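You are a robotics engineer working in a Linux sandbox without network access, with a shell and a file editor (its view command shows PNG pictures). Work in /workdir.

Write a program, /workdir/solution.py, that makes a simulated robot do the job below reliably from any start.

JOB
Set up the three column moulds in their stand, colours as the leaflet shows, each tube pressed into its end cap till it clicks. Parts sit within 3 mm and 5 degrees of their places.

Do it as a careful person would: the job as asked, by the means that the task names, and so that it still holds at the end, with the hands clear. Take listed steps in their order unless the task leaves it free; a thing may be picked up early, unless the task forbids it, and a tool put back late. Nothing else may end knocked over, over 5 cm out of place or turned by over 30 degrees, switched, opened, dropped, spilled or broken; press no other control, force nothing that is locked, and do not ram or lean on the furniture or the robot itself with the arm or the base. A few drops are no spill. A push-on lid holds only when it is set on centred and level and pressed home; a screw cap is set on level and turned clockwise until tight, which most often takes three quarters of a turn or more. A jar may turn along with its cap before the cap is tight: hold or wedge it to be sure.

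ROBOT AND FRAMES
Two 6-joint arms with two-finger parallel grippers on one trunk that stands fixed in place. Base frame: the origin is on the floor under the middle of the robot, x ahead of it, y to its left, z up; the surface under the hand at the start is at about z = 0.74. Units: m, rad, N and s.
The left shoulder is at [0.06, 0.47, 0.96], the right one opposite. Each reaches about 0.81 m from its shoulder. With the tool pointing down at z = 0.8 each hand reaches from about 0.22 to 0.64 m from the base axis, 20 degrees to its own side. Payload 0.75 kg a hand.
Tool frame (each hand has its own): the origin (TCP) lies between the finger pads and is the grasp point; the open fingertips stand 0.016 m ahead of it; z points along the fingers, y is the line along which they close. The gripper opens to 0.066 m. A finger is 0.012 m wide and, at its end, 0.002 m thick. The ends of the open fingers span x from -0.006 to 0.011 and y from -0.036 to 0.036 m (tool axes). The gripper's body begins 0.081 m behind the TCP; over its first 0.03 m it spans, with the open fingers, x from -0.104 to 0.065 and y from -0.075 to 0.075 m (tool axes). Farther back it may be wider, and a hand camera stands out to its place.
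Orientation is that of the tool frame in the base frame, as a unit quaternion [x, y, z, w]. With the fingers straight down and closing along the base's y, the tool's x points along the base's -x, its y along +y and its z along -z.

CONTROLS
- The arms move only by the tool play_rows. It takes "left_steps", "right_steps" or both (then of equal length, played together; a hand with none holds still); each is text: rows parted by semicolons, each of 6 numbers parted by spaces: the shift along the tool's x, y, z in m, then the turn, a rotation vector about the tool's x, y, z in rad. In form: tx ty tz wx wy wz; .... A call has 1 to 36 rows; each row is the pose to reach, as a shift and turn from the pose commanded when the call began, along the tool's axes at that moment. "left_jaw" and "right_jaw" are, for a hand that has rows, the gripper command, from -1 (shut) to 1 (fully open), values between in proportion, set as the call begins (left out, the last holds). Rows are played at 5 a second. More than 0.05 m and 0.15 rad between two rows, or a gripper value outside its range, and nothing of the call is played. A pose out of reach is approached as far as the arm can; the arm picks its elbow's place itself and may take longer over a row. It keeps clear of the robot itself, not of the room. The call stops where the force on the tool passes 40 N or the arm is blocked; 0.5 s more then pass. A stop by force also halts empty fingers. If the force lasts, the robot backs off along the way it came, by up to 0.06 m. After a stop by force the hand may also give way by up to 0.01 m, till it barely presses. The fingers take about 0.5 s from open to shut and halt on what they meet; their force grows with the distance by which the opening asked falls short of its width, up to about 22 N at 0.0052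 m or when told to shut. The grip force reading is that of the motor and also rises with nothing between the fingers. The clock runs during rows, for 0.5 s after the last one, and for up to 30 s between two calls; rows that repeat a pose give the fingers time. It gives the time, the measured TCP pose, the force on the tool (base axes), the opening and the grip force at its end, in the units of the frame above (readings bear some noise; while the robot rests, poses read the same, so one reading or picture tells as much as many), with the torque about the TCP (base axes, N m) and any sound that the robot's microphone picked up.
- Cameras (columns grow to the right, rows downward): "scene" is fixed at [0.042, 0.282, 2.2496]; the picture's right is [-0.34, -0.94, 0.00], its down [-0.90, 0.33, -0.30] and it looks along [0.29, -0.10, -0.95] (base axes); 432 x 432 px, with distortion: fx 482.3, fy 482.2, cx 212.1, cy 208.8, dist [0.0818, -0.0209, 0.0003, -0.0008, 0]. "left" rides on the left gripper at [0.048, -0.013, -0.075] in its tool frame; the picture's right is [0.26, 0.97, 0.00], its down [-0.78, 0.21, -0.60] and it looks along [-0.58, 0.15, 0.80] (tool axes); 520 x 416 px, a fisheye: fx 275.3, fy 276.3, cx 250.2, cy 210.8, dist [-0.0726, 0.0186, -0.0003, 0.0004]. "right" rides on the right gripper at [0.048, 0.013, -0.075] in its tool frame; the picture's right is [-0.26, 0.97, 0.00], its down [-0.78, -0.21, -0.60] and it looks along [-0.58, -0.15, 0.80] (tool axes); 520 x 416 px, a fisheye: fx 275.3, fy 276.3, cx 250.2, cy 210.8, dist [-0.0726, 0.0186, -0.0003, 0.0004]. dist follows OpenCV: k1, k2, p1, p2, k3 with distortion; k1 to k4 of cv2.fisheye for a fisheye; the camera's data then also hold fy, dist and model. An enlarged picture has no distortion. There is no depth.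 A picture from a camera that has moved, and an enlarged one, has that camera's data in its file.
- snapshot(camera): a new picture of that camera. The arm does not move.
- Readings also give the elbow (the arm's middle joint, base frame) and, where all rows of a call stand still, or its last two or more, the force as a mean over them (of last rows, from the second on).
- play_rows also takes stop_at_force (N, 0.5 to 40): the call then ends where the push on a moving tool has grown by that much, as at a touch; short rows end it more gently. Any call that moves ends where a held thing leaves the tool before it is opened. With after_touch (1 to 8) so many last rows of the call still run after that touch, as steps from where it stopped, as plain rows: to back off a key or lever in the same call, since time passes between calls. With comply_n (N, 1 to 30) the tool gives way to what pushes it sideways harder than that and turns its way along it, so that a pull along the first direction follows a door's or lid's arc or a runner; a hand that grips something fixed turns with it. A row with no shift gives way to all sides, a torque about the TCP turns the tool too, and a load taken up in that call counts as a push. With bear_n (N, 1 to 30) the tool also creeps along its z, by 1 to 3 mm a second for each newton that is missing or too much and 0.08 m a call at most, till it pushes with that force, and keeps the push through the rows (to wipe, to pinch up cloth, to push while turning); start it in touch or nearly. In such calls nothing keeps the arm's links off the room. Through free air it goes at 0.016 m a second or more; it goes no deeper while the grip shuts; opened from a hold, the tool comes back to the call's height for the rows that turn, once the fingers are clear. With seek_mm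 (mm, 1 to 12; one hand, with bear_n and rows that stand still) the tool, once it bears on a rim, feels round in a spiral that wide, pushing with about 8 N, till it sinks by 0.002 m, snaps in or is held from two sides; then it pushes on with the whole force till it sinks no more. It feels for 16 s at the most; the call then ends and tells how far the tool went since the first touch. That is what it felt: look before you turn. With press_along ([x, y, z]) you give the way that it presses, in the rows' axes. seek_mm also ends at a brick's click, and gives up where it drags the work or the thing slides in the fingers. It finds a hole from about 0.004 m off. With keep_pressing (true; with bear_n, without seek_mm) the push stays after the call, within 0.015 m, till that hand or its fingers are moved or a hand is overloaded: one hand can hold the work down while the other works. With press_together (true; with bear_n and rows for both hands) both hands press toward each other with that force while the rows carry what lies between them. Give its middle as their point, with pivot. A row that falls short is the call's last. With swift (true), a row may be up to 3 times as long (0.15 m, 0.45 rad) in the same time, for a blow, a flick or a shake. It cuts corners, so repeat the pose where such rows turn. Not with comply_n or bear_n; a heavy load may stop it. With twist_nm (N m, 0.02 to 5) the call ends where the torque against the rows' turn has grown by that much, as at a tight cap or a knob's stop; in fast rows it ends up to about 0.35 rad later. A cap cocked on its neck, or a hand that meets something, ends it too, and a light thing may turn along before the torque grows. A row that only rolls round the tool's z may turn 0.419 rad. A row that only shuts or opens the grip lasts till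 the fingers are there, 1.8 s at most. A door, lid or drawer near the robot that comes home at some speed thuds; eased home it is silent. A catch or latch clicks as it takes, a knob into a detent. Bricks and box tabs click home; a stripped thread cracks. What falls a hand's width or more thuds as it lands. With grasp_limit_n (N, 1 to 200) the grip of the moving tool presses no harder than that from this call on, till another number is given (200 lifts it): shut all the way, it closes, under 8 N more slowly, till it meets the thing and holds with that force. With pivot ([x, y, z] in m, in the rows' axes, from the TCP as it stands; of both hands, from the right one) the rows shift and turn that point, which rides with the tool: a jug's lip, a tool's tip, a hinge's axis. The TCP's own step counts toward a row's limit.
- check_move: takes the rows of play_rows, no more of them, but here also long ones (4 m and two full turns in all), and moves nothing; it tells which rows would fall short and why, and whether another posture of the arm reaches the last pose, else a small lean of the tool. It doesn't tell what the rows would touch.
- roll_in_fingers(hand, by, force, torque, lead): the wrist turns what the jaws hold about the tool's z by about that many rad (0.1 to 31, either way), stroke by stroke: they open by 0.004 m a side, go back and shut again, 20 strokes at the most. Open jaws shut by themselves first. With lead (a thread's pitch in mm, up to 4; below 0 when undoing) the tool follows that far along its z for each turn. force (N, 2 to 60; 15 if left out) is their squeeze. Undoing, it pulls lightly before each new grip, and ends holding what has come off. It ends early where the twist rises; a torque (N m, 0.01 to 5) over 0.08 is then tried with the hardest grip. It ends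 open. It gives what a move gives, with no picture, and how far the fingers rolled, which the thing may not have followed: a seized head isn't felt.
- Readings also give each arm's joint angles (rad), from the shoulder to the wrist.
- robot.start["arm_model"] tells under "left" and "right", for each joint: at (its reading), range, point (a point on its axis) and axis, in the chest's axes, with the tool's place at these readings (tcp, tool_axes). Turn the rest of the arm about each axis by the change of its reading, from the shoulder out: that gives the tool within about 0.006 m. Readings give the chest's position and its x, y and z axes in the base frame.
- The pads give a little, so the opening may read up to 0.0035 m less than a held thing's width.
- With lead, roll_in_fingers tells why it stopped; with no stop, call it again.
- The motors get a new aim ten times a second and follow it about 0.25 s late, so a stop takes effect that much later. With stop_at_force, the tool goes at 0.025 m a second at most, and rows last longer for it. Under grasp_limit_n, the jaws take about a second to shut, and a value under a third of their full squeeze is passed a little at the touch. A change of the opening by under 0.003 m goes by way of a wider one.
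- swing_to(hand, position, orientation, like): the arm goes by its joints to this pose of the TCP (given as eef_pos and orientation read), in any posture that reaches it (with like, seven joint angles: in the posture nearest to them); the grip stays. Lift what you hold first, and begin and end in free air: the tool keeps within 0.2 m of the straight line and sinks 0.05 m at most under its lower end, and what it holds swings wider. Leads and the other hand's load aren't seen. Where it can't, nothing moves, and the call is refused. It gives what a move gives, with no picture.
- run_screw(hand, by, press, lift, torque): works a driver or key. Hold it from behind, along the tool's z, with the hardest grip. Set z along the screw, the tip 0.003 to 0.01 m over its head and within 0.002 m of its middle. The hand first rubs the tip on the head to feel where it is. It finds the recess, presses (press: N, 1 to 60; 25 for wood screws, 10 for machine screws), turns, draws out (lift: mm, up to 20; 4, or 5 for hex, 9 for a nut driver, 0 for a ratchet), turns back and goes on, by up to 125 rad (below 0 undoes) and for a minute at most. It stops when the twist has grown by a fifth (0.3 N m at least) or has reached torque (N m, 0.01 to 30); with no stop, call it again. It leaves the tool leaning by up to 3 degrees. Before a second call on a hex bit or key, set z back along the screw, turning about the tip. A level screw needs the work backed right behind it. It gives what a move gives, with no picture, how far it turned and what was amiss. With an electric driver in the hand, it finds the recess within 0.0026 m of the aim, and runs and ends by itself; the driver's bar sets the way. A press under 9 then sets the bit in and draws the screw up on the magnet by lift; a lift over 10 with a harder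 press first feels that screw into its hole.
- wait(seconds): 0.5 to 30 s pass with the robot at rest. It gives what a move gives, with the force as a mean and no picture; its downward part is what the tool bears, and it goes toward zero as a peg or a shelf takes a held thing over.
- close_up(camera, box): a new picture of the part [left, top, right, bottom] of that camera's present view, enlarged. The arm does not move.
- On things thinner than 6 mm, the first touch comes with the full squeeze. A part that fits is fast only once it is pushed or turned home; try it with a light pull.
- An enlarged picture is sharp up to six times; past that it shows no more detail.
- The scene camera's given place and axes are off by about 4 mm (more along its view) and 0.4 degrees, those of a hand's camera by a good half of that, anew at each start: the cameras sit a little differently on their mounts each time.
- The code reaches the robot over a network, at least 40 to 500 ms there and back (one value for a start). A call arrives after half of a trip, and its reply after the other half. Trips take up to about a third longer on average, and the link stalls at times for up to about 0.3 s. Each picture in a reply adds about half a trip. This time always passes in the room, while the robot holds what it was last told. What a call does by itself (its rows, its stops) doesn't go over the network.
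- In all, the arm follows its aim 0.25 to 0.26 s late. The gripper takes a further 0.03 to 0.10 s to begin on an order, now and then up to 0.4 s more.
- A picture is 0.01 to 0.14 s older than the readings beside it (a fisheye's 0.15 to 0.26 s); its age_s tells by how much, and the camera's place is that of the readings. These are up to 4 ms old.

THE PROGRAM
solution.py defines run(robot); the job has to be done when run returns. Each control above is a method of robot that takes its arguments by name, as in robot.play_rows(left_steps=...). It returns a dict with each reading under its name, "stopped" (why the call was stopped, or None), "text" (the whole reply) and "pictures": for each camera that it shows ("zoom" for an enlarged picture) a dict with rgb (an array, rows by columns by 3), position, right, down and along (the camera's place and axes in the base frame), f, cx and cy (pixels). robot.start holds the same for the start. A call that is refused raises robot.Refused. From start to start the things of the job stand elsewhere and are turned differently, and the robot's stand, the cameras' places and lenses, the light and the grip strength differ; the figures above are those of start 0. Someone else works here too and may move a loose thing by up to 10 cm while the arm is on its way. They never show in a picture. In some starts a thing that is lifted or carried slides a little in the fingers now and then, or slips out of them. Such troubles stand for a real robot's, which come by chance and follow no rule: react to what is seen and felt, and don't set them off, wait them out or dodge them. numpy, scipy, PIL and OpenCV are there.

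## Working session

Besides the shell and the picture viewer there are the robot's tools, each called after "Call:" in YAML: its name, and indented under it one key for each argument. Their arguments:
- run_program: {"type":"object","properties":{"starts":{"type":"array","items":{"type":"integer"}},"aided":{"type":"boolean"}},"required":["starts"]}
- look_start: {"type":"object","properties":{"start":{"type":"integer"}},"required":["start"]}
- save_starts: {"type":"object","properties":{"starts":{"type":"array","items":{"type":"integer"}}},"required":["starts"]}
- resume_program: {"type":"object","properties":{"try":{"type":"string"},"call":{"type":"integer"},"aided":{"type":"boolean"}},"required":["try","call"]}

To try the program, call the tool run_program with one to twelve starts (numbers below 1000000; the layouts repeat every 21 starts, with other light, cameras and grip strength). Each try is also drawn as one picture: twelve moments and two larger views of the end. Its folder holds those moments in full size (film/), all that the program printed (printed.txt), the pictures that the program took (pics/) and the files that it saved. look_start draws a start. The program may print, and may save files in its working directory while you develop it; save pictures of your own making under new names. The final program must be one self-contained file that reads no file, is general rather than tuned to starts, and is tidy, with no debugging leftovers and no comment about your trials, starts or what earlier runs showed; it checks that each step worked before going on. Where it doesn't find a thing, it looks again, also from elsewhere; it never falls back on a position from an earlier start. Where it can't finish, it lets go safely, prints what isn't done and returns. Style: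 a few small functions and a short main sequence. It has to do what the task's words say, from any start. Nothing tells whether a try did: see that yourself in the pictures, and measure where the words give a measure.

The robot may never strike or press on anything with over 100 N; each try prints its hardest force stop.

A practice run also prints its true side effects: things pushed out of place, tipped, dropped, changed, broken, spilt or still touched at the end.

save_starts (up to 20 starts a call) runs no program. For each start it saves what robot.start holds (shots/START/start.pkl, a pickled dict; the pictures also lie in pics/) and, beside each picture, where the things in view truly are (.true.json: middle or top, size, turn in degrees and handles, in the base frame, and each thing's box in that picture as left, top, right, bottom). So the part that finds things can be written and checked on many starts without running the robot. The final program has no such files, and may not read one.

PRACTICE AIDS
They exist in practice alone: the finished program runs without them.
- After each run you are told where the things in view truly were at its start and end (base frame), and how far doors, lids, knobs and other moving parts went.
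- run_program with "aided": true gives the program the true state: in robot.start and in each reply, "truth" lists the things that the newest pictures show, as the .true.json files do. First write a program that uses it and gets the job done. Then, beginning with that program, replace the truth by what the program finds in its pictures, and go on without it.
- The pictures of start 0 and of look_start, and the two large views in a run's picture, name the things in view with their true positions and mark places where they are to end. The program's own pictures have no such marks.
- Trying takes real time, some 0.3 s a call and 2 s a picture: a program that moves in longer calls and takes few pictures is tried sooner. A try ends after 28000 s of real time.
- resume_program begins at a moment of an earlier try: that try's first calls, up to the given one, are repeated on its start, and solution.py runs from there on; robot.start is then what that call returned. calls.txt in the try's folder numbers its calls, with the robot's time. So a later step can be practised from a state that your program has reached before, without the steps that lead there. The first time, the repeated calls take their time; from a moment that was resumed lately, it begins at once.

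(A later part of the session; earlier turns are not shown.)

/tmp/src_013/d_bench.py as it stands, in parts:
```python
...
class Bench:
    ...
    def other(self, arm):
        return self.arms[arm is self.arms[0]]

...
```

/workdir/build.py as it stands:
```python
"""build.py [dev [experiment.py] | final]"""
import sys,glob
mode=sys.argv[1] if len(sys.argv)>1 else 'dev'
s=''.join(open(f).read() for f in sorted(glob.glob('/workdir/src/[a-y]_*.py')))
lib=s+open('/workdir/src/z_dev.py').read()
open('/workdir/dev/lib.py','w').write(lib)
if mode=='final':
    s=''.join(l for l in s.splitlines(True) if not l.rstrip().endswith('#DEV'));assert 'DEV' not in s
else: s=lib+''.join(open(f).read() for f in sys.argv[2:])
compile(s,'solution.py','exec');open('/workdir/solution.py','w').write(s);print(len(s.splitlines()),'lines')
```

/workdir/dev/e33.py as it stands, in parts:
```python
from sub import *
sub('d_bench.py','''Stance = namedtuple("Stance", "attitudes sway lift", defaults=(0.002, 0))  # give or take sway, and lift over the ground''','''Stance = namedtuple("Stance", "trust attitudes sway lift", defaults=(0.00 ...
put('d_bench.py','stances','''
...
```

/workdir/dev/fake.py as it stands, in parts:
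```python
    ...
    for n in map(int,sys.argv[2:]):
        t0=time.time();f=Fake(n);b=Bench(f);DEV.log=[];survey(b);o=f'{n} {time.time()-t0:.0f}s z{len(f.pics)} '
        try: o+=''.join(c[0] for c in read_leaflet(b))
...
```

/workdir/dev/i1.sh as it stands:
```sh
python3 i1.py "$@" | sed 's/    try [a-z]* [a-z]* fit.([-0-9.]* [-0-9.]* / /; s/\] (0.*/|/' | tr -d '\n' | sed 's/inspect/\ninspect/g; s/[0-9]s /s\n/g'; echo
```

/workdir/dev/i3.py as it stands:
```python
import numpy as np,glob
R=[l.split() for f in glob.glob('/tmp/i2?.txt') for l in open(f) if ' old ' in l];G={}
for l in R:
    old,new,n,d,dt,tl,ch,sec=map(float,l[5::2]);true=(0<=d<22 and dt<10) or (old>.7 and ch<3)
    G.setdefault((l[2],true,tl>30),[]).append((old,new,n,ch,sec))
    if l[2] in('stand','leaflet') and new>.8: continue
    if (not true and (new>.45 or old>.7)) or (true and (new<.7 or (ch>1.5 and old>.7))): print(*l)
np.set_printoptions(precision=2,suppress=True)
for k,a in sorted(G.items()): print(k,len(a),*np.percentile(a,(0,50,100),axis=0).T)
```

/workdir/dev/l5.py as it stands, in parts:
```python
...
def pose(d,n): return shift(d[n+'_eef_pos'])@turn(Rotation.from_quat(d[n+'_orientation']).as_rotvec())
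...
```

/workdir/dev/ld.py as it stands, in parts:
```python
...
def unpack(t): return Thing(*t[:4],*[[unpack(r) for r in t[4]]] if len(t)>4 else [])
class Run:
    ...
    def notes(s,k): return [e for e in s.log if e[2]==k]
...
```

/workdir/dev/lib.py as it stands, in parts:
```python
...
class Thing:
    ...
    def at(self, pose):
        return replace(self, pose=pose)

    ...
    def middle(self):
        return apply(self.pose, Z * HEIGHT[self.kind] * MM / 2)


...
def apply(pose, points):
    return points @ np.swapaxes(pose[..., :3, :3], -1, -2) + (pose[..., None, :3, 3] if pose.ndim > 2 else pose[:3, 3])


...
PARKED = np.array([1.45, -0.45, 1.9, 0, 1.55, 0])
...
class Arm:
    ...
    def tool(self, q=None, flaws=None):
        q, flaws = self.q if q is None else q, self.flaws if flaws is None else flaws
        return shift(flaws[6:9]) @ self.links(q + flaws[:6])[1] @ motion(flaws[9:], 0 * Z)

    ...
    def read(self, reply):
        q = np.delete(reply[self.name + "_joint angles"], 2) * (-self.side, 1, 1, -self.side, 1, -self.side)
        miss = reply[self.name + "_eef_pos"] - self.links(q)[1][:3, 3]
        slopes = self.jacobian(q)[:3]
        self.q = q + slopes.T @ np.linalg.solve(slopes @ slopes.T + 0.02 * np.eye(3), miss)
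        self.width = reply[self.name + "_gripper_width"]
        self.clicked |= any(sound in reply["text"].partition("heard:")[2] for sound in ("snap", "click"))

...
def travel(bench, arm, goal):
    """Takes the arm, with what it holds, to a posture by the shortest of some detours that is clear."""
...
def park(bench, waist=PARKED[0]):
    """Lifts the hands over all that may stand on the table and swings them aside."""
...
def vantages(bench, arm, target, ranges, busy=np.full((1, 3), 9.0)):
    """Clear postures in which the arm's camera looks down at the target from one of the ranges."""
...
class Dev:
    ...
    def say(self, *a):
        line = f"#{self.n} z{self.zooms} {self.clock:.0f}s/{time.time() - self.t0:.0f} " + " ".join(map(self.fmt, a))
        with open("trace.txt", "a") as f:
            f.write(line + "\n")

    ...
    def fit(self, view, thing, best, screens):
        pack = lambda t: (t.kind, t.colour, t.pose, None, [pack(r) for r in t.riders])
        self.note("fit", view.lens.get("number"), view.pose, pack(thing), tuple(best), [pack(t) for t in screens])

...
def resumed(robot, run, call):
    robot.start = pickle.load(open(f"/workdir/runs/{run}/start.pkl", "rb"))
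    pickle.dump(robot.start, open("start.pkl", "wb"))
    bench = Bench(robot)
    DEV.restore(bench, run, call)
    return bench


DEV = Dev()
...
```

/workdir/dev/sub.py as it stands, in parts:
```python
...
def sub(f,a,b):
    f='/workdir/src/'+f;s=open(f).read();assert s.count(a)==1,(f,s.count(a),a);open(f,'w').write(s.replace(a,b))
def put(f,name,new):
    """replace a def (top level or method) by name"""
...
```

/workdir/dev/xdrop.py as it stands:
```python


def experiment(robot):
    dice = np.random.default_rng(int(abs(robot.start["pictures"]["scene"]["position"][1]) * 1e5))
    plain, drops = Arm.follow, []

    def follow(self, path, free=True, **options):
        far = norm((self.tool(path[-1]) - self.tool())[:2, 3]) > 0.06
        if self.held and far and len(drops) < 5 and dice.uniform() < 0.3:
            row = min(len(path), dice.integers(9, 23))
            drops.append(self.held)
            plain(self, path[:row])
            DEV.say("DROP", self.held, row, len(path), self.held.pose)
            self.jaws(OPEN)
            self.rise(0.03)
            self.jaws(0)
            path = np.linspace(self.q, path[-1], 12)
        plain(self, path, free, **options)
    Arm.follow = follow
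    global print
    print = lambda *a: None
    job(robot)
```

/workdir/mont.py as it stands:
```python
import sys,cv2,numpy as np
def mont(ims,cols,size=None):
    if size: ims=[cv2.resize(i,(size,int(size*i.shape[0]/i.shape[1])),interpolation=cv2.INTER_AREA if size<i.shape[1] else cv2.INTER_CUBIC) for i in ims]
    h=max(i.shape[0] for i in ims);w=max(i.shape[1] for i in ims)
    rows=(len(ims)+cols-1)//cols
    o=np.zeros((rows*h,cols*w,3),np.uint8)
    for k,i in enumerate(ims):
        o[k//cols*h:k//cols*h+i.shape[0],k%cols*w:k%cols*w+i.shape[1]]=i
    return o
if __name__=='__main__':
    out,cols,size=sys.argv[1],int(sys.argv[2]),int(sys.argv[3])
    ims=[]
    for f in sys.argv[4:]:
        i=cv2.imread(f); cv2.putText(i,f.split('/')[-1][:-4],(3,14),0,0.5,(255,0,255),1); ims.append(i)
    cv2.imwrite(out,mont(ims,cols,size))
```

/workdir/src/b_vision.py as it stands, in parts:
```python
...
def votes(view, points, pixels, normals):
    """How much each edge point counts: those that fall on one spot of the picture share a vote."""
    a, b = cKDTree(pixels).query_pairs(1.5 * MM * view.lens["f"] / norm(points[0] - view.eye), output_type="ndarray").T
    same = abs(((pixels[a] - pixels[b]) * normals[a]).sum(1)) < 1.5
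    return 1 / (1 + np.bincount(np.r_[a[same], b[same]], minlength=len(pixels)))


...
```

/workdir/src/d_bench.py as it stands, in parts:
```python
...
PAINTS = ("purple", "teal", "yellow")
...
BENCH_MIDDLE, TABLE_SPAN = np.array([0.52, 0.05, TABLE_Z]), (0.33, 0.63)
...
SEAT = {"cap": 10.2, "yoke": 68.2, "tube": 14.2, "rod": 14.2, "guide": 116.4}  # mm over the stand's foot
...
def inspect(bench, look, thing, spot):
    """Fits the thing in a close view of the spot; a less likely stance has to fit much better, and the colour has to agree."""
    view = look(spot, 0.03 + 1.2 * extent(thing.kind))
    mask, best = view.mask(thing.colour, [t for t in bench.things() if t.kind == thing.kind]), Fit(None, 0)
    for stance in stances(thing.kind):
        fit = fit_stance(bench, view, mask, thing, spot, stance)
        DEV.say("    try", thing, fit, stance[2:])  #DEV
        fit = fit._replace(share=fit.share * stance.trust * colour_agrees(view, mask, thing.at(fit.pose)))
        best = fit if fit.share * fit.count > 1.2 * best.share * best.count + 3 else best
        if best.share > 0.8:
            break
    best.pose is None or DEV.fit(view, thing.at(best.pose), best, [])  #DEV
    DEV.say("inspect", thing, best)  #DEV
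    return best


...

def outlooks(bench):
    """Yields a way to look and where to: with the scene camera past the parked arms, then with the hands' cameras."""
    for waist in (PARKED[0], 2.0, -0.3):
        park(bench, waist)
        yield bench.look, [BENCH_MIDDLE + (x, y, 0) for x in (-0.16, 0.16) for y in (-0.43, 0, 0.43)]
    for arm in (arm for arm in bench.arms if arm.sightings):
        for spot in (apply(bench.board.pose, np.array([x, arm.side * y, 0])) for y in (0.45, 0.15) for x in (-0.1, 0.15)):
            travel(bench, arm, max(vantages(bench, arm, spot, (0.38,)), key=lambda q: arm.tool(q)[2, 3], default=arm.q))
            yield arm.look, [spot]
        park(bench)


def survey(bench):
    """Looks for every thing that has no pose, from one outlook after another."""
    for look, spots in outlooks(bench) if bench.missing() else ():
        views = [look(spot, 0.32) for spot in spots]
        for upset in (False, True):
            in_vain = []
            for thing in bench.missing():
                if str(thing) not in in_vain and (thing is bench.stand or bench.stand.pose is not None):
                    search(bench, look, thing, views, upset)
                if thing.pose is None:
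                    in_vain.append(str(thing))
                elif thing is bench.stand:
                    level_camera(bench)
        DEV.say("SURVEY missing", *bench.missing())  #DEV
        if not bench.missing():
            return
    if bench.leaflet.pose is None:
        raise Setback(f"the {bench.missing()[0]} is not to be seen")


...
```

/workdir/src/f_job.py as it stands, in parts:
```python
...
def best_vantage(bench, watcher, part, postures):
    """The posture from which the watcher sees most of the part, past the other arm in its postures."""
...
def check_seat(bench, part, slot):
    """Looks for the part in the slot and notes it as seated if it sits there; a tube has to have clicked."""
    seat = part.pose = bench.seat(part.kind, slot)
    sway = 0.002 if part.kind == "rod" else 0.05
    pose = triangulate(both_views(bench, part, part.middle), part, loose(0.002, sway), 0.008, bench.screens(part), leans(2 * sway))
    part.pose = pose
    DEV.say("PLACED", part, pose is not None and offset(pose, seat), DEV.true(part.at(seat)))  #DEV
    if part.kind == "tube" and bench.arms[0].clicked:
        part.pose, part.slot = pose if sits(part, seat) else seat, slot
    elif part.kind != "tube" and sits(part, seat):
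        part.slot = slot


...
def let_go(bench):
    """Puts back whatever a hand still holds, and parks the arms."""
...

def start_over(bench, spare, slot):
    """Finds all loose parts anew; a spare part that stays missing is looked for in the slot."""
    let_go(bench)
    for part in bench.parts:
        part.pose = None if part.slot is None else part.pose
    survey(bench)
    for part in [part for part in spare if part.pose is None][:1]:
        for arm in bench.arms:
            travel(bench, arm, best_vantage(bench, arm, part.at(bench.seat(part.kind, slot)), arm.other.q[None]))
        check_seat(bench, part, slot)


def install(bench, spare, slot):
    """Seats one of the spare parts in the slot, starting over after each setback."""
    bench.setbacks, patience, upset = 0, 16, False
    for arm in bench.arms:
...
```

```bash
cd /workdir/dev && export OMP_NUM_THREADS=1 && cat > e34.py <<'E'
from sub import *
sub('d_bench.py','fit.share * stance.trust * colour_agrees','fit.share * np.clip(fit.count / 50, 0, 1) * stance.trust * colour_agrees')
put('d_bench.py','outlooks','''
def from_above(bench):
    """Yields the scene camera and where it is to look, each time with the arms parked another way."""
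    for waist in (PARKED[0], 2.0, -0.3):
        park(bench, waist)
        yield bench.look, [BENCH_MIDDLE + (x, y, 0) for x in (-0.16, 0.16) for y in (-0.43, 0, 0.43)]


def from_the_hands(bench):
    """Yields a hand's camera and where it is to look, each time from another place."""
    for arm in bench.arms:
        park(bench)
        for spot in (apply(bench.board.pose, np.array([x, arm.side * y, 0])) for y in (0.45, 0.15) for x in (-0.1, 0.15)):
            travel(bench, arm, max(vantages(bench, arm, spot, (0.38,)), key=lambda q: arm.tool(q)[2, 3], default=arm.q))
            yield arm.look, [spot]
''')
sub('d_bench.py','def survey(bench):','def survey(bench, outlooks):')
put('f_job.py','start_over','''
def start_over(bench, spare, slot):
    """Finds all loose parts anew; a spare part may also have fallen into the slot."""
    let_go(bench)
    for part in bench.parts:
        part.pose = None if part.slot is None else part.pose
    survey(bench, from_above)
    seat = bench.seat(spare[0].kind, slot)
    for part in [part for part in spare if part.pose is None or norm((part.pose - seat)[:3, 3]) < 0.02][:1]:
        park(bench)
        for arm in bench.arms:
            travel(bench, arm, best_vantage(bench, arm, part.at(seat), arm.other.q[None]))
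        check_seat(bench, part, slot)
    survey(bench, from_the_hands)
''')
sub('f_job.py','''        survey(bench)
        colours''','''        survey(bench, from_above)
        colours''')
sub('f_job.py','''        survey(bench)
''','''        survey(bench, from_the_hands)
''')
sub('f_job.py','''    part.pose = pose
    DEV.say("PLACED"''','''    part.pose = pose if pose is not None and pose[2, 3] > seat[2, 3] - 0.006 else None
    DEV.say("PLACED"''')
E
python3 e34.py; cd ..; sed -i 's/survey(b)/survey(b,from_above)/' dev/fake.py; python3 build.py dev; grep -n "STATE" runs/021_start142/trace.txt | grep "#570"; grep -h STATE runs/021_start136/trace.txt | head -4; cat > dev/xr.py <<'E'


def experiment(robot):
    run, call = open("/workdir/dev/resume.txt").read().split()
    bench = resumed(robot, run, int(call))
    kind = next(k for k in SEAT if any(p.kind == k and p.slot is None for p in bench.parts))
    lost = next(p for p in bench.parts if p.kind == kind and p.pose is None)
    left = sum(p.middle[1] - bench.stand.middle[1] for p in bench.parts if p.kind == kind and p.pose is not None and p.slot is None)
    slot = PAINTS.index(lost.colour) if lost.colour in PAINTS else 1 if kind == "yoke" else next(s for s in (2, 1, 0) if all(p.slot != s for p in bench.parts if p.kind == kind))
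    for s in [slot] + [s for s in (2, 1, 0) if s < slot and kind in ("cap", "tube")]:
        install(bench, [p for p in bench.parts if str(p) == str(lost) and p.slot is None], s)
E
echo "021_start142 570" > dev/resume.txt; python3 build.py dev dev/xr.py
```

```text
1417 lines
583:#570 z247 1210s/1664 STATE
#47 z31 142s/213 STATE
#74 z41 210s/296 STATE
#87 z43 238s/323 STATE
#219 z158 416s/630 STATE
1428 lines
```

Call:
resume_program:
  try: "021_start142"
  call: 570
  aided: true

```text
start 142: the program ran to its end; ended at 1387 s after 72 calls; force stops 0; side effects: none; picture: runs/022_start142/film.png
truly, at the start (base frame, m): yoke middle [0.397, 0.07, 0.765], turned -90.0 degrees; end cap middle [0.397, 0.285, 0.761], turned -90.0 degrees; pull-through rod middle [0.474, -0.419, 0.815], turned -170.0 degrees; rod guide middle [0.62, -0.212, 0.759], turned -105.0 degrees; end cap middle [0.397, 0.371, 0.761], turned -90.0 degrees; pull-through rod middle [0.48, -0.277, 0.824], turned 101.0 degrees; rod guide middle [0.317, -0.297, 0.756], turned -81.0 degrees; end cap middle [0.576, 0.574, 0.752], turned 143.0 degrees; pull-through rod middle [0.539, -0.197, 0.824], turned 174.0 degrees; rod guide middle [0.335, -0.21, 0.759], turned -12.0 degrees; mould tube middle [0.542, 0.285, 0.804], turned 90.0 degrees; mould tube middle [0.542, 0.371, 0.804], turned 90.0 degrees; mould tube middle [0.6, 0.466, 0.804], turned -109.0 degrees; column mould board middle [0.482, 0.07, 0.749], turned -90.0 degrees; column stand middle [0.552, 0.07, 0.793], turned -90.0 degrees; leaflet middle [0.75, 0.115, 0.873], turned -89.0 degrees
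truly, at the end (base frame, m): yoke middle [0.551, 0.07, 0.823], turned -90.0 degrees; end cap middle [0.551, -0.002, 0.771], turned 172.0 degrees; pull-through rod middle [0.55, 0.143, 0.838], turned -103.0 degrees; rod guide middle [0.55, 0.142, 0.876], turned -76.0 degrees; end cap middle [0.552, 0.07, 0.771], turned 164.0 degrees; pull-through rod middle [0.552, 0.071, 0.838], turned 24.0 degrees; rod guide middle [0.553, 0.07, 0.876], turned -130.0 degrees; pull-through rod middle [0.55, -0.002, 0.838], turned 137.0 degrees; rod guide middle [0.335, -0.21, 0.759], turned -12.0 degrees; mould tube middle [0.551, -0.002, 0.818], turned 2.0 degrees; mould tube middle [0.552, 0.07, 0.818], turned 22.0 degrees; mould tube middle [0.551, 0.142, 0.818], turned -39.0 degrees; column stand middle [0.552, 0.07, 0.793], turned -90.0 degrees; column mould board middle [0.482, 0.07, 0.749], turned -90.0 degrees; leaflet middle [0.75, 0.115, 0.873], turned -89.0 degrees
```

```bash
cd /workdir; grep -v -e '  view' -e '  target' -e travel -e steady -e vantages -e ' try ' runs/022_start142/trace.txt | cut -c1-160; echo "021_start136 87" > dev/resume.txt
```

```text
#579 z7 1220s/802 inspect teal guide fit[(443.1 -23.8 770.0 t179.9) s0.81 n206]
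#580 z8 1220s/804 inspect yellow guide fit[(336.9 -202.8 749.0 t0.1) s0.88 n142]
#580 z8 1220s/804 SURVEY missing
#580 z8 1220s/804 STATE
#580 z8 1220s/819 plan teal guide plan[12.4 right h3 lean-136 goal (484.1 -301.7 776.5 t90.0)]
#584 z9 1248s/832 eyed teal guide fit[(446.7 -26.2 771.2 t179.4) s0.76 n136] <3.6 -2.4 1.2|-0.0 0.7 0.0>
#586 z10 1251s/834 eyed teal guide fit[(446.8 -26.2 771.4 t179.4) s0.80 n113] <0.1 -0.0 0.3|0.0 0.0 -0.0>
#588 z10 1255s/836 shut 0.0537 <-0.1 -0.6 1.9|0.1 0.1 0.1>
#595 z10 1272s/851 STATE
#595 z10 1272s/855 plan teal guide plan[5.8 right h21 lean-40 goal (365.7 -72.4 749.0 t0.0)]
#598 z11 1282s/863 eyed teal guide fit[(481.7 -298.1 778.6 t89.1) s0.77 n114] <-3.6 3.0 0.7|-1.0 11.5 0.0>
#600 z12 1286s/867 eyed teal guide fit[(482.2 -298.1 778.9 t88.9) s0.78 n114] <0.5 -0.1 0.4|-0.2 0.0 0.0>
#602 z12 1289s/871 shut 0.0539 <0.5 -0.3 0.6|0.0 -0.2 0.0>
#609 z12 1305s/887 STATE
#609 z12 1305s/887 plan teal guide plan[1.7 left h26 lean24 goal (553.5 77.9 865.4 t0.0)]
#615 z13 1329s/904 eyed teal guide fit[(364.7 -66.1 749.7 t0.6) s0.78 n120] <-1.8 5.0 -1.6|0.2 0.8 0.1>
#617 z14 1332s/907 eyed teal guide fit[(364.5 -65.8 748.8 t0.7) s0.80 n121] <-0.2 0.3 -0.9|0.0 0.1 0.0>
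#619 z14 1335s/909 shut 0.0529 <-0.1 0.1 1.0|-0.1 -0.1 -0.1>
#624 z16 1349s/925 OFF teal guide rod <0.3 -1.2 23.4|-0.4 0.3 -0.1> true(550 70 941 t1)
#627 z18 1353s/933 OFF teal guide rod <1.0 -0.2 5.4|0.1 -0.2 -0.2> true(551 71 923 t2)
#630 z20 1363s/948 OFF teal guide rod <0.1 -0.5 -6.2|-0.4 -0.2 0.4> true(550 71 911 t2)
#633 z22 1367s/958 OFF teal guide tube <-1.6 0.6 3.2|0.0 0.1 0.2> true(549 71 886 t1)
#636 z24 1378s/981 OFF teal guide tube <-0.7 -0.3 -7.3|0.7 0.6 -0.1> true(552 68 876 t1)
#637 z24 1382s/988 press 0.002 <0.2 -1.4 1.1|-0.3 -0.3 0.0>
#642 z26 1386s/997 PLACED teal guide <3.7 -0.9 0.2|0.2 1.6 -0.0> true(553 70 876 t0)
#642 z26 1386s/997 STATE
#642 z26 1386s/997 END {'play_rows': 142, 'close_up': 23}
```

Call:
resume_program:
  try: "021_start136"
  call: 87
  aided: true

```text
start 136: the program ran to its end; ended at 406 s after 77 calls; force stops 0; side effects: none; picture: runs/023_start136/film.png
truly, at the start (base frame, m): yoke middle [0.447, 0.07, 0.765], turned -90.0 degrees; end cap middle [0.447, 0.285, 0.761], turned -90.0 degrees; pull-through rod middle [0.556, -0.411, 0.815], turned 51.0 degrees; rod guide middle [0.427, -0.423, 0.75], turned 137.0 degrees; end cap middle [0.447, 0.371, 0.761], turned -90.0 degrees; pull-through rod middle [0.526, -0.137, 0.824], turned -98.0 degrees; rod guide middle [0.372, -0.271, 0.757], turned -104.0 degrees; end cap middle [0.481, 0.498, 0.761], turned 36.0 degrees; pull-through rod middle [0.663, -0.122, 0.824], turned 77.0 degrees; rod guide middle [0.36, 0.019, 0.754], turned 72.0 degrees; mould tube middle [0.585, 0.273, 0.804], turned -83.0 degrees; mould tube middle [0.592, 0.371, 0.804], turned 90.0 degrees; mould tube middle [0.613, 0.458, 0.804], turned -77.0 degrees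; column mould board middle [0.532, 0.07, 0.749], turned -90.0 degrees
truly, at the end (base frame, m): yoke middle [0.447, 0.07, 0.765], turned -90.0 degrees; end cap middle [0.602, -0.003, 0.771], turned -150.0 degrees; pull-through rod middle [0.556, -0.411, 0.815], turned 51.0 degrees; rod guide middle [0.427, -0.423, 0.75], turned 137.0 degrees; end cap middle [0.603, 0.141, 0.771], turned -2.0 degrees; pull-through rod middle [0.526, -0.137, 0.824], turned -98.0 degrees; rod guide middle [0.372, -0.271, 0.757], turned -104.0 degrees; end cap middle [0.603, 0.068, 0.771], turned -74.0 degrees; pull-through rod middle [0.663, -0.122, 0.824], turned 77.0 degrees; rod guide middle [0.36, 0.019, 0.751], turned 72.0 degrees; mould tube middle [0.585, 0.273, 0.804], turned -83.0 degrees; mould tube middle [0.592, 0.371, 0.804], turned 90.0 degrees; mould tube middle [0.613, 0.458, 0.804], turned -77.0 degrees; column stand middle [0.603, 0.069, 0.793], turned -90.0 degrees; column mould board middle [0.532, 0.07, 0.749], turned -90.0 degrees; leaflet middle [0.851, 0.076, 0.873], turned -89.0 degrees
```

```bash
cd /workdir/dev && export OMP_NUM_THREADS=1 && cat > s10.py <<'E'
"""when did a moved part first show at its new place"""
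from ld import *
for d in sorted(glob.glob('/workdir/runs/01[5-9]*')+glob.glob('/workdir/runs/02[01]*')):
    try: L=open(d+'/trace.txt').read().split('\n')
    except: continue
    for i,l in enumerate(L):
        if 'not where it was' in l:
            prev=[x for x in L[:i] if 'SETBACK' in x or 'PLACED' in x]
            if prev and 'SETBACK' in prev[-1]: continue
            r=Run(d.split('/')[-1]);n=int(l.split()[0][1:]);kind=l.split()[6];e=[e for e in r.notes('fit') if e[0]==n][0];old=unpack(e[5]).middle
            seen={}
            for c in [(0,0,0,0,0,pickle.load(open(d+'/start.pkl','rb')))]+r.notes('call'):
                if c[0]<=n+15:
                    for t in c[5].get('truth',[]):
                        if t['name'].endswith(kind) and norm((t['centre']-old)[:2])<.12: seen.setdefault(tuple(np.round(np.array(t['centre'][:2])*100).astype(int).tolist()),[]).append(c[0])
            print(d[-12:],n,kind,(old*100).round(),{k:(v[0],v[-1]) for k,v in seen.items()})
E
python3 s10.py
```

```text
/018_start64 419 rod [38. -8. 83.] {(38, -3): (355, 369), (37, -9): (409, 412), (38, -9): (413, 414), (37, -19): (415, 434)}
/018_start78 286 cap [29. 38. 76.] {(30, 28): (0, 263), (30, 37): (0, 283), (28, 44): (284, 301)}
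019_start100 366 guide [37. -3. 76.] {(36, -4): (356, 357), (37, -4): (358, 363), (42, -5): (364, 381)}
/019_start87 229 tube [46. 54. 77.] {(47, 54): (0, 244)}
020_start106 62 cap [39. 29. 76.] {(40, 28): (0, 59), (40, 37): (0, 77), (47, 28): (60, 77)}
021_start131 917 tube [ 71. -62.  77.] {}
021_start136 906 cap [64. 68. 77.] {}
021_start142 544 guide [37. -7. 76.] {(40, -2): (486, 501), (36, -8): (534, 541), (41, -14): (542, 559)}
```

```bash
cd /workdir; sed -i 's/len(drops) < 5 and dice.uniform() < 0.3/len(drops) < 6 and dice.uniform() < 0.3/; s/dice.integers(9, 23)/dice.integers(7, 19)/' dev/xdrop.py; python3 build.py dev dev/xdrop.py; rm -rf /tmp/src_024; cp -r src /tmp/src_024; df -h /workdir | tail -1
```

```text
1439 lines
/dev/vda        252G  6.0G   76G   8% /
```

Call:
run_program:
  starts: [143,144,145,146,147,148,149,150,151,152]
  aided: true

```text
start 143: the program ran to its end; ended at 1431 s after 524 calls; force stops 0; side effects: none; picture: runs/024_start143/film.png
truly, at the start (base frame, m): yoke middle [0.397, 0.02, 0.765], turned -90.0 degrees; end cap middle [0.397, 0.235, 0.761], turned -90.0 degrees; pull-through rod middle [0.307, -0.314, 0.815], turned -21.0 degrees; rod guide middle [0.47, -0.299, 0.759], turned -14.0 degrees; end cap middle [0.397, 0.321, 0.761], turned -90.0 degrees; pull-through rod middle [0.409, -0.461, 0.815], turned -15.0 degrees; rod guide middle [0.511, -0.195, 0.759], turned 18.0 degrees; end cap middle [0.409, 0.523, 0.752], turned 139.0 degrees; pull-through rod middle [0.551, -0.343, 0.824], turned -113.0 degrees; rod guide middle [0.306, -0.011, 0.751], turned 2.0 degrees; mould tube middle [0.542, 0.235, 0.804], turned 90.0 degrees; mould tube middle [0.542, 0.321, 0.804], turned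 90.0 degrees; mould tube middle [0.561, 0.525, 0.795], turned 106.0 degrees; column mould board middle [0.482, 0.02, 0.749], turned -90.0 degrees; column stand middle [0.552, 0.02, 0.793], turned -90.0 degrees
truly, at the end (base frame, m): yoke middle [0.551, 0.019, 0.823], turned -90.0 degrees; end cap middle [0.552, -0.052, 0.771], turned -142.0 degrees; pull-through rod middle [0.307, -0.314, 0.815], turned -21.0 degrees; rod guide middle [0.47, -0.299, 0.759], turned -14.0 degrees; end cap middle [0.552, 0.019, 0.771], turned -35.0 degrees; pull-through rod middle [0.409, -0.461, 0.815], turned -15.0 degrees; rod guide middle [0.511, -0.195, 0.759], turned 18.0 degrees; end cap middle [0.552, 0.091, 0.771], turned -60.0 degrees; pull-through rod middle [0.551, -0.343, 0.824], turned -113.0 degrees; rod guide middle [0.306, -0.011, 0.751], turned 2.0 degrees; mould tube middle [0.552, -0.052, 0.818], turned 16.0 degrees; mould tube middle [0.552, 0.019, 0.818], turned 107.0 degrees; mould tube middle [0.698, 0.036, 0.8], turned -165.0 degrees

start 144: the program ran to its end; ended at 1374 s after 533 calls; force stops 0; side effects: cm rod1 on the floor; picture: runs/024_start144/film.png
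truly, at the start (base frame, m): yoke middle [0.397, 0.07, 0.765], turned -90.0 degrees; end cap middle [0.397, 0.285, 0.761], turned -90.0 degrees; pull-through rod middle [0.478, -0.305, 0.824], turned 101.0 degrees; rod guide middle [0.323, -0.252, 0.757], turned 151.0 degrees; end cap middle [0.397, 0.371, 0.761], turned -90.0 degrees; pull-through rod middle [0.573, -0.157, 0.824], turned 10.0 degrees; rod guide middle [0.63, -0.301, 0.759], turned -3.0 degrees; end cap middle [0.342, 0.576, 0.752], turned 133.0 degrees; pull-through rod middle [0.458, -0.419, 0.815], turned 32.0 degrees; rod guide middle [0.312, -0.109, 0.755], turned 87.0 degrees; mould tube middle [0.542, 0.285, 0.804], turned 90.0 degrees; mould tube middle [0.542, 0.371, 0.804], turned 90.0 degrees; mould tube middle [0.519, 0.567, 0.795], turned -62.0 degrees; column mould board middle [0.482, 0.07, 0.749], turned -90.0 degrees; column stand middle [0.552, 0.07, 0.793], turned -90.0 degrees; leaflet middle [0.778, 0.172, 0.873], turned -96.0 degrees
truly, at the end (base frame, m): yoke middle [0.552, 0.07, 0.823], turned -90.0 degrees; end cap middle [0.553, -0.002, 0.771], turned 149.0 degrees; pull-through rod middle [0.551, 0.144, 0.838], turned 161.0 degrees; rod guide middle [0.323, -0.252, 0.757], turned 151.0 degrees; end cap middle [0.553, 0.069, 0.771], turned -36.0 degrees; rod guide middle [0.63, -0.301, 0.759], turned -3.0 degrees; end cap middle [0.552, 0.142, 0.771], turned -37.0 degrees; pull-through rod middle [0.458, -0.419, 0.815], turned 32.0 degrees; rod guide middle [0.312, -0.109, 0.755], turned 86.0 degrees; mould tube middle [0.553, -0.002, 0.818], turned -28.0 degrees; mould tube middle [0.553, 0.069, 0.818], turned 81.0 degrees; mould tube middle [0.552, 0.142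, 0.818], turned -111.0 degrees

start 145: the program ran to its end; ended at 1872 s after 774 calls; force stops 0; side effects: none; picture: runs/024_start145/film.png
truly, at the start (base frame, m): yoke middle [0.447, 0.02, 0.765], turned -90.0 degrees; end cap middle [0.447, 0.235, 0.761], turned -90.0 degrees; pull-through rod middle [0.759, -0.445, 0.815], turned 94.0 degrees; rod guide middle [0.423, -0.245, 0.759], turned -3.0 degrees; end cap middle [0.447, 0.321, 0.761], turned -90.0 degrees; pull-through rod middle [0.651, -0.197, 0.824], turned -21.0 degrees; rod guide middle [0.36, -0.367, 0.754], turned 94.0 degrees; end cap middle [0.447, 0.52, 0.752], turned 103.0 degrees; pull-through rod middle [0.53, -0.399, 0.824], turned -89.0 degrees; rod guide middle [0.545, -0.299, 0.759], turned 67.0 degrees; mould tube middle [0.592, 0.235, 0.804], turned 90.0 degrees; mould tube middle [0.569, 0.395, 0.804], turned 2.0 degrees; mould tube middle [0.6, 0.482, 0.795], turned 48.0 degrees; column mould board middle [0.532, 0.02, 0.749], turned -90.0 degrees; column stand middle [0.602, 0.02, 0.793], turned -90.0 degrees
truly, at the end (base frame, m): yoke middle [0.603, 0.019, 0.823], turned -90.0 degrees; end cap middle [0.602, -0.053, 0.771], turned -33.0 degrees; pull-through rod middle [0.602, 0.092, 0.838], turned 46.0 degrees; rod guide middle [0.601, 0.093, 0.876], turned 16.0 degrees; end cap middle [0.603, 0.019, 0.771], turned 152.0 degrees; pull-through rod middle [0.604, 0.02, 0.838], turned 26.0 degrees; rod guide middle [0.603, 0.02, 0.876], turned -130.0 degrees; end cap middle [0.602, 0.092, 0.771], turned -111.0 degrees; pull-through rod middle [0.603, -0.054, 0.838], turned 24.0 degrees; rod guide middle [0.603, -0.054, 0.876], turned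 -37.0 degrees; mould tube middle [0.602, -0.053, 0.818], turned 10.0 degrees; mould tube middle [0.603, 0.019, 0.818], turned -118.0 degrees; mould tube middle [0.602, 0.092, 0.818], turned -46.0 degrees

start 146: the program ran to its end; ended at 1191 s after 483 calls; force stops 2, the hardest at 60 N; side effects: none; picture: runs/024_start146/film.png
truly, at the start (base frame, m): yoke middle [0.397, 0.02, 0.765], turned -90.0 degrees; end cap middle [0.397, 0.235, 0.761], turned -90.0 degrees; pull-through rod middle [0.445, -0.274, 0.824], turned -117.0 degrees; rod guide middle [0.336, -0.277, 0.759], turned 72.0 degrees; end cap middle [0.397, 0.321, 0.761], turned -90.0 degrees; pull-through rod middle [0.54, -0.256, 0.824], turned -98.0 degrees; rod guide middle [0.47, -0.402, 0.759], turned -120.0 degrees; end cap middle [0.494, 0.543, 0.752], turned 120.0 degrees; pull-through rod middle [0.424, -0.188, 0.824], turned 98.0 degrees; rod guide middle [0.315, -0.002, 0.755], turned 9.0 degrees; mould tube middle [0.542, 0.235, 0.804], turned 90.0 degrees; mould tube middle [0.542, 0.321, 0.804], turned 90.0 degrees; mould tube middle [0.537, 0.44, 0.804], turned -141.0 degrees; column mould board middle [0.482, 0.02, 0.749], turned -90.0 degrees; column stand middle [0.552, 0.02, 0.793], turned -90.0 degrees
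truly, at the end (base frame, m): yoke middle [0.492, 0.059, 0.771], turned -90.0 degrees; end cap middle [0.553, -0.053, 0.771], turned -69.0 degrees; pull-through rod middle [0.445, -0.274, 0.824], turned -117.0 degrees; rod guide middle [0.336, -0.277, 0.759], turned 72.0 degrees; end cap middle [0.553, 0.018, 0.771], turned -134.0 degrees; pull-through rod middle [0.54, -0.256, 0.824], turned -98.0 degrees; rod guide middle [0.47, -0.402, 0.759], turned -120.0 degrees; end cap middle [0.553, 0.092, 0.771], turned -101.0 degrees; pull-through rod middle [0.424, -0.188, 0.824], turned 98.0 degrees; rod guide middle [0.315, -0.002, 0.755], turned 9.0 degrees; mould tube middle [0.542, 0.235, 0.804], turned 90.0 degrees; mould tube middle [0.542, 0.321, 0.804], turned 90.0 degrees; mould tube middle [0.537, 0.44, 0.804], turned -141.0 degrees

start 147: the program ran to its end; ended at 1520 s after 663 calls; force stops 0; side effects: none; picture: runs/024_start147/film.png
truly, at the start (base frame, m): yoke middle [0.397, 0.12, 0.765], turned -90.0 degrees; end cap middle [0.397, 0.335, 0.761], turned -90.0 degrees; pull-through rod middle [0.462, -0.184, 0.824], turned -102.0 degrees; rod guide middle [0.472, -0.377, 0.75], turned 19.0 degrees; end cap middle [0.397, 0.421, 0.761], turned -90.0 degrees; pull-through rod middle [0.586, -0.074, 0.824], turned 91.0 degrees; rod guide middle [0.31, 0.029, 0.754], turned -112.0 degrees; end cap middle [0.378, 0.53, 0.761], turned -121.0 degrees; pull-through rod middle [0.38, -0.179, 0.824], turned -141.0 degrees; rod guide middle [0.608, -0.2, 0.759], turned 102.0 degrees; mould tube middle [0.542, 0.335, 0.804], turned 90.0 degrees; mould tube middle [0.545, 0.454, 0.804], turned 87.0 degrees; mould tube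 middle [0.53, 0.619, 0.795], turned 7.0 degrees; column mould board middle [0.482, 0.12, 0.749], turned -90.0 degrees; column stand middle [0.552, 0.12, 0.793], turned -90.0 degrees
truly, at the end (base frame, m): yoke middle [0.551, 0.12, 0.823], turned -90.0 degrees; end cap middle [0.551, 0.049, 0.771], turned -22.0 degrees; pull-through rod middle [0.552, 0.192, 0.838], turned -131.0 degrees; rod guide middle [0.552, 0.192, 0.876], turned 89.0 degrees; end cap middle [0.551, 0.121, 0.771], turned -53.0 degrees; pull-through rod middle [0.551, 0.121, 0.838], turned 139.0 degrees; rod guide middle [0.55, 0.121, 0.876], turned -171.0 degrees; end cap middle [0.552, 0.192, 0.771], turned 105.0 degrees; pull-through rod middle [0.551, 0.049, 0.838], turned -102.0 degrees; rod guide middle [0.551, 0.049, 0.876], turned 81.0 degrees; mould tube middle [0.551, 0.049, 0.818], turned 0.0 degrees; mould tube middle [0.551, 0.121, 0.818], turned 146.0 degrees; mould tube middle [0.552, 0.192, 0.818], turned -64.0 degrees

start 148: the program ran to its end; ended at 1680 s after 679 calls; force stops 0; side effects: none; picture: runs/024_start148/film.png
truly, at the start (base frame, m): yoke middle [0.397, 0.07, 0.765], turned -90.0 degrees; end cap middle [0.397, 0.285, 0.761], turned -90.0 degrees; pull-through rod middle [0.657, -0.415, 0.815], turned -50.0 degrees; rod guide middle [0.453, -0.154, 0.759], turned -64.0 degrees; end cap middle [0.397, 0.371, 0.761], turned -90.0 degrees; pull-through rod middle [0.736, -0.204, 0.752], turned 92.0 degrees; rod guide middle [0.421, -0.265, 0.759], turned 54.0 degrees; end cap middle [0.396, 0.519, 0.757], turned -14.0 degrees; pull-through rod middle [0.594, -0.138, 0.824], turned -84.0 degrees; rod guide middle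 [0.316, -0.17, 0.755], turned -175.0 degrees; mould tube middle [0.542, 0.285, 0.804], turned 90.0 degrees; mould tube middle [0.542, 0.371, 0.804], turned 90.0 degrees; mould tube middle [0.509, 0.562, 0.766], turned 175.0 degrees; column mould board middle [0.482, 0.07, 0.749], turned -90.0 degrees; column stand middle [0.552, 0.07, 0.793], turned -90.0 degrees
truly, at the end (base frame, m): yoke middle [0.551, 0.07, 0.823], turned -90.0 degrees; end cap middle [0.551, -0.003, 0.771], turned -50.0 degrees; pull-through rod middle [0.55, 0.141, 0.838], turned 34.0 degrees; rod guide middle [0.55, 0.142, 0.876], turned -35.0 degrees; end cap middle [0.551, 0.07, 0.771], turned 159.0 degrees; pull-through rod middle [0.55, 0.07, 0.838], turned 91.0 degrees; rod guide middle [0.551, 0.07, 0.876], turned 52.0 degrees; end cap middle [0.551, 0.142, 0.771], turned -155.0 degrees; pull-through rod middle [0.55, -0.003, 0.838], turned -27.0 degrees; rod guide middle [0.551, -0.003, 0.876], turned 13.0 degrees; mould tube middle [0.551, -0.003, 0.818], turned 4.0 degrees; mould tube middle [0.551, 0.07, 0.818], turned 25.0 degrees; mould tube middle [0.551, 0.142, 0.818], turned -122.0 degrees

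start 149: the program ran to its end; ended at 1557 s after 676 calls; force stops 0; side effects: none; picture: runs/024_start149/film.png
truly, at the start (base frame, m): yoke middle [0.347, 0.12, 0.765], turned -90.0 degrees; end cap middle [0.347, 0.335, 0.761], turned -90.0 degrees; pull-through rod middle [0.555, -0.146, 0.824], turned -37.0 degrees; rod guide middle [0.341, -0.095, 0.759], turned 129.0 degrees; end cap middle [0.347, 0.421, 0.761], turned -90.0 degrees; pull-through rod middle [0.442, -0.269, 0.824], turned 57.0 degrees; rod guide middle [0.31, -0.28, 0.759], turned 64.0 degrees; end cap middle [0.378, 0.562, 0.758], turned 89.0 degrees; pull-through rod middle [0.569, -0.371, 0.815], turned -101.0 degrees; rod guide middle [0.416, -0.368, 0.75], turned 128.0 degrees; mould tube middle [0.492, 0.335, 0.804], turned 90.0 degrees; mould tube middle [0.492, 0.421, 0.804], turned 90.0 degrees; mould tube middle [0.512, 0.62, 0.766], turned 1.0 degrees; column mould board middle [0.432, 0.12, 0.749], turned -90.0 degrees; column stand middle [0.502, 0.12, 0.793], turned -90.0 degrees
truly, at the end (base frame, m): yoke middle [0.501, 0.121, 0.823], turned -90.0 degrees; end cap middle [0.501, 0.05, 0.771], turned 70.0 degrees; pull-through rod middle [0.503, 0.194, 0.838], turned 18.0 degrees; rod guide middle [0.502, 0.194, 0.876], turned 159.0 degrees; end cap middle [0.501, 0.121, 0.771], turned -71.0 degrees; pull-through rod middle [0.501, 0.122, 0.838], turned 142.0 degrees; rod guide middle [0.501, 0.121, 0.876], turned 113.0 degrees; end cap middle [0.502, 0.194, 0.771], turned -112.0 degrees; pull-through rod middle [0.5, 0.05, 0.838], turned 8.0 degrees; rod guide middle [0.501, 0.05, 0.876], turned 78.0 degrees; mould tube middle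 [0.501, 0.05, 0.818], turned 59.0 degrees; mould tube middle [0.501, 0.121, 0.818], turned 41.0 degrees; mould tube middle [0.502, 0.194, 0.818], turned -44.0 degrees

start 150: the program ran to its end; ended at 1121 s after 421 calls; force stops 3, the hardest at 44 N; side effects: none; picture: runs/024_start150/film.png
truly, at the start (base frame, m): yoke middle [0.397, 0.02, 0.765], turned -90.0 degrees; end cap middle [0.397, 0.235, 0.761], turned -90.0 degrees; pull-through rod middle [0.591, -0.265, 0.824], turned -108.0 degrees; rod guide middle [0.592, -0.361, 0.759], turned 11.0 degrees; end cap middle [0.397, 0.321, 0.761], turned -90.0 degrees; pull-through rod middle [0.515, -0.391, 0.824], turned 50.0 degrees; rod guide middle [0.367, -0.247, 0.759], turned -12.0 degrees; end cap middle [0.406, 0.455, 0.759], turned 8.0 degrees; pull-through rod middle [0.336, -0.461, 0.815], turned -108.0 degrees; rod guide middle [0.31, -0.364, 0.754], turned -96.0 degrees; mould tube middle [0.542, 0.235, 0.804], turned 90.0 degrees; mould tube middle [0.542, 0.321, 0.804], turned 90.0 degrees; mould tube middle [0.469, 0.534, 0.766], turned -158.0 degrees; column mould board middle [0.482, 0.02, 0.749], turned -90.0 degrees; column stand middle [0.552, 0.02, 0.793], turned -90.0 degrees
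truly, at the end (base frame, m): yoke middle [0.489, 0.029, 0.769], turned -90.0 degrees; end cap middle [0.553, -0.054, 0.771], turned -140.0 degrees; pull-through rod middle [0.591, -0.265, 0.824], turned -108.0 degrees; rod guide middle [0.592, -0.361, 0.759], turned 11.0 degrees; end cap middle [0.553, 0.018, 0.771], turned 127.0 degrees; pull-through rod middle [0.515, -0.391, 0.824], turned 50.0 degrees; rod guide middle [0.367, -0.247, 0.759], turned -12.0 degrees; end cap middle [0.554, 0.09, 0.771], turned -67.0 degrees; pull-through rod middle [0.336, -0.461, 0.815], turned -108.0 degrees; rod guide middle [0.311, -0.364, 0.751], turned -97.0 degrees; mould tube middle [0.542, 0.235, 0.804], turned 90.0 degrees; mould tube middle [0.542, 0.321, 0.804], turned 90.0 degrees; mould tube middle [0.469, 0.534, 0.766], turned -158.0 degrees

start 151: the program ran to its end; ended at 1026 s after 383 calls; force stops 1, the hardest at 42 N; side effects: none; picture: runs/024_start151/film.png
truly, at the start (base frame, m): yoke middle [0.397, 0.02, 0.765], turned -90.0 degrees; end cap middle [0.397, 0.235, 0.761], turned -90.0 degrees; pull-through rod middle [0.577, -0.378, 0.824], turned -94.0 degrees; rod guide middle [0.494, -0.201, 0.759], turned 147.0 degrees; end cap middle [0.397, 0.321, 0.761], turned -90.0 degrees; pull-through rod middle [0.303, -0.334, 0.815], turned 157.0 degrees; rod guide middle [0.368, -0.469, 0.75], turned -103.0 degrees; end cap middle [0.422, 0.45, 0.76], turned -81.0 degrees; pull-through rod middle [0.497, -0.327, 0.824], turned -13.0 degrees; rod guide middle [0.345, -0.187, 0.759], turned -117.0 degrees; mould tube middle [0.542, 0.235, 0.804], turned 90.0 degrees; mould tube middle [0.542, 0.321, 0.804], turned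 90.0 degrees; mould tube middle [0.586, 0.523, 0.766], turned 6.0 degrees; column mould board middle [0.482, 0.02, 0.749], turned -90.0 degrees; column stand middle [0.552, 0.02, 0.793], turned -90.0 degrees
truly, at the end (base frame, m): yoke middle [0.491, 0.033, 0.771], turned -90.0 degrees; end cap middle [0.553, -0.053, 0.771], turned 151.0 degrees; pull-through rod middle [0.577, -0.378, 0.824], turned -94.0 degrees; rod guide middle [0.494, -0.201, 0.759], turned 147.0 degrees; end cap middle [0.552, 0.019, 0.771], turned 118.0 degrees; pull-through rod middle [0.303, -0.334, 0.815], turned 157.0 degrees; rod guide middle [0.368, -0.469, 0.75], turned -103.0 degrees; end cap middle [0.552, 0.092, 0.771], turned -162.0 degrees; pull-through rod middle [0.497, -0.327, 0.824], turned -12.0 degrees; rod guide middle [0.345, -0.187, 0.759], turned -117.0 degrees; mould tube middle [0.542, 0.235, 0.804], turned 90.0 degrees; mould tube middle [0.542, 0.321, 0.804], turned 90.0 degrees; mould tube middle [0.586, 0.523, 0.766], turned 6.0 degrees

start 152: the program ran to its end; ended at 1583 s after 742 calls; force stops 0; side effects: none; picture: runs/024_start152/film.png
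truly, at the start (base frame, m): yoke middle [0.397, -0.03, 0.765], turned -90.0 degrees; end cap middle [0.397, 0.185, 0.761], turned -90.0 degrees; pull-through rod middle [0.487, -0.32, 0.824], turned 179.0 degrees; rod guide middle [0.389, -0.336, 0.759], turned -40.0 degrees; end cap middle [0.397, 0.271, 0.761], turned -90.0 degrees; pull-through rod middle [0.586, -0.346, 0.824], turned -77.0 degrees; rod guide middle [0.412, -0.549, 0.75], turned 152.0 degrees; end cap middle [0.528, 0.468, 0.752], turned -23.0 degrees; pull-through rod middle [0.468, -0.444, 0.824], turned 79.0 degrees; rod guide middle [0.397, -0.245, 0.759], turned -90.0 degrees; mould tube middle [0.542, 0.185, 0.804], turned 90.0 degrees; mould tube middle [0.542, 0.271, 0.804], turned 90.0 degrees; mould tube middle [0.531, 0.361, 0.804], turned 0.0 degrees; column mould board middle [0.482, -0.03, 0.749], turned -90.0 degrees; column stand middle [0.552, -0.03, 0.793], turned -90.0 degrees
truly, at the end (base frame, m): yoke middle [0.553, -0.03, 0.823], turned -89.0 degrees; end cap middle [0.554, -0.101, 0.771], turned -144.0 degrees; pull-through rod middle [0.552, 0.042, 0.838], turned -82.0 degrees; rod guide middle [0.552, 0.042, 0.876], turned -149.0 degrees; end cap middle [0.553, -0.03, 0.771], turned 150.0 degrees; pull-through rod middle [0.553, -0.031, 0.838], turned -115.0 degrees; rod guide middle [0.552, -0.031, 0.876], turned 62.0 degrees; end cap middle [0.552, 0.042, 0.771], turned 81.0 degrees; pull-through rod middle [0.555, -0.102, 0.838], turned 148.0 degrees; rod guide middle [0.555, -0.101, 0.876], turned 0.0 degrees; mould tube middle [0.554, -0.101, 0.818], turned 32.0 degrees; mould tube middle [0.553, -0.03, 0.818], turned -7.0 degrees; mould tube middle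 [0.552, 0.042, 0.818], turned -97.0 degrees
```

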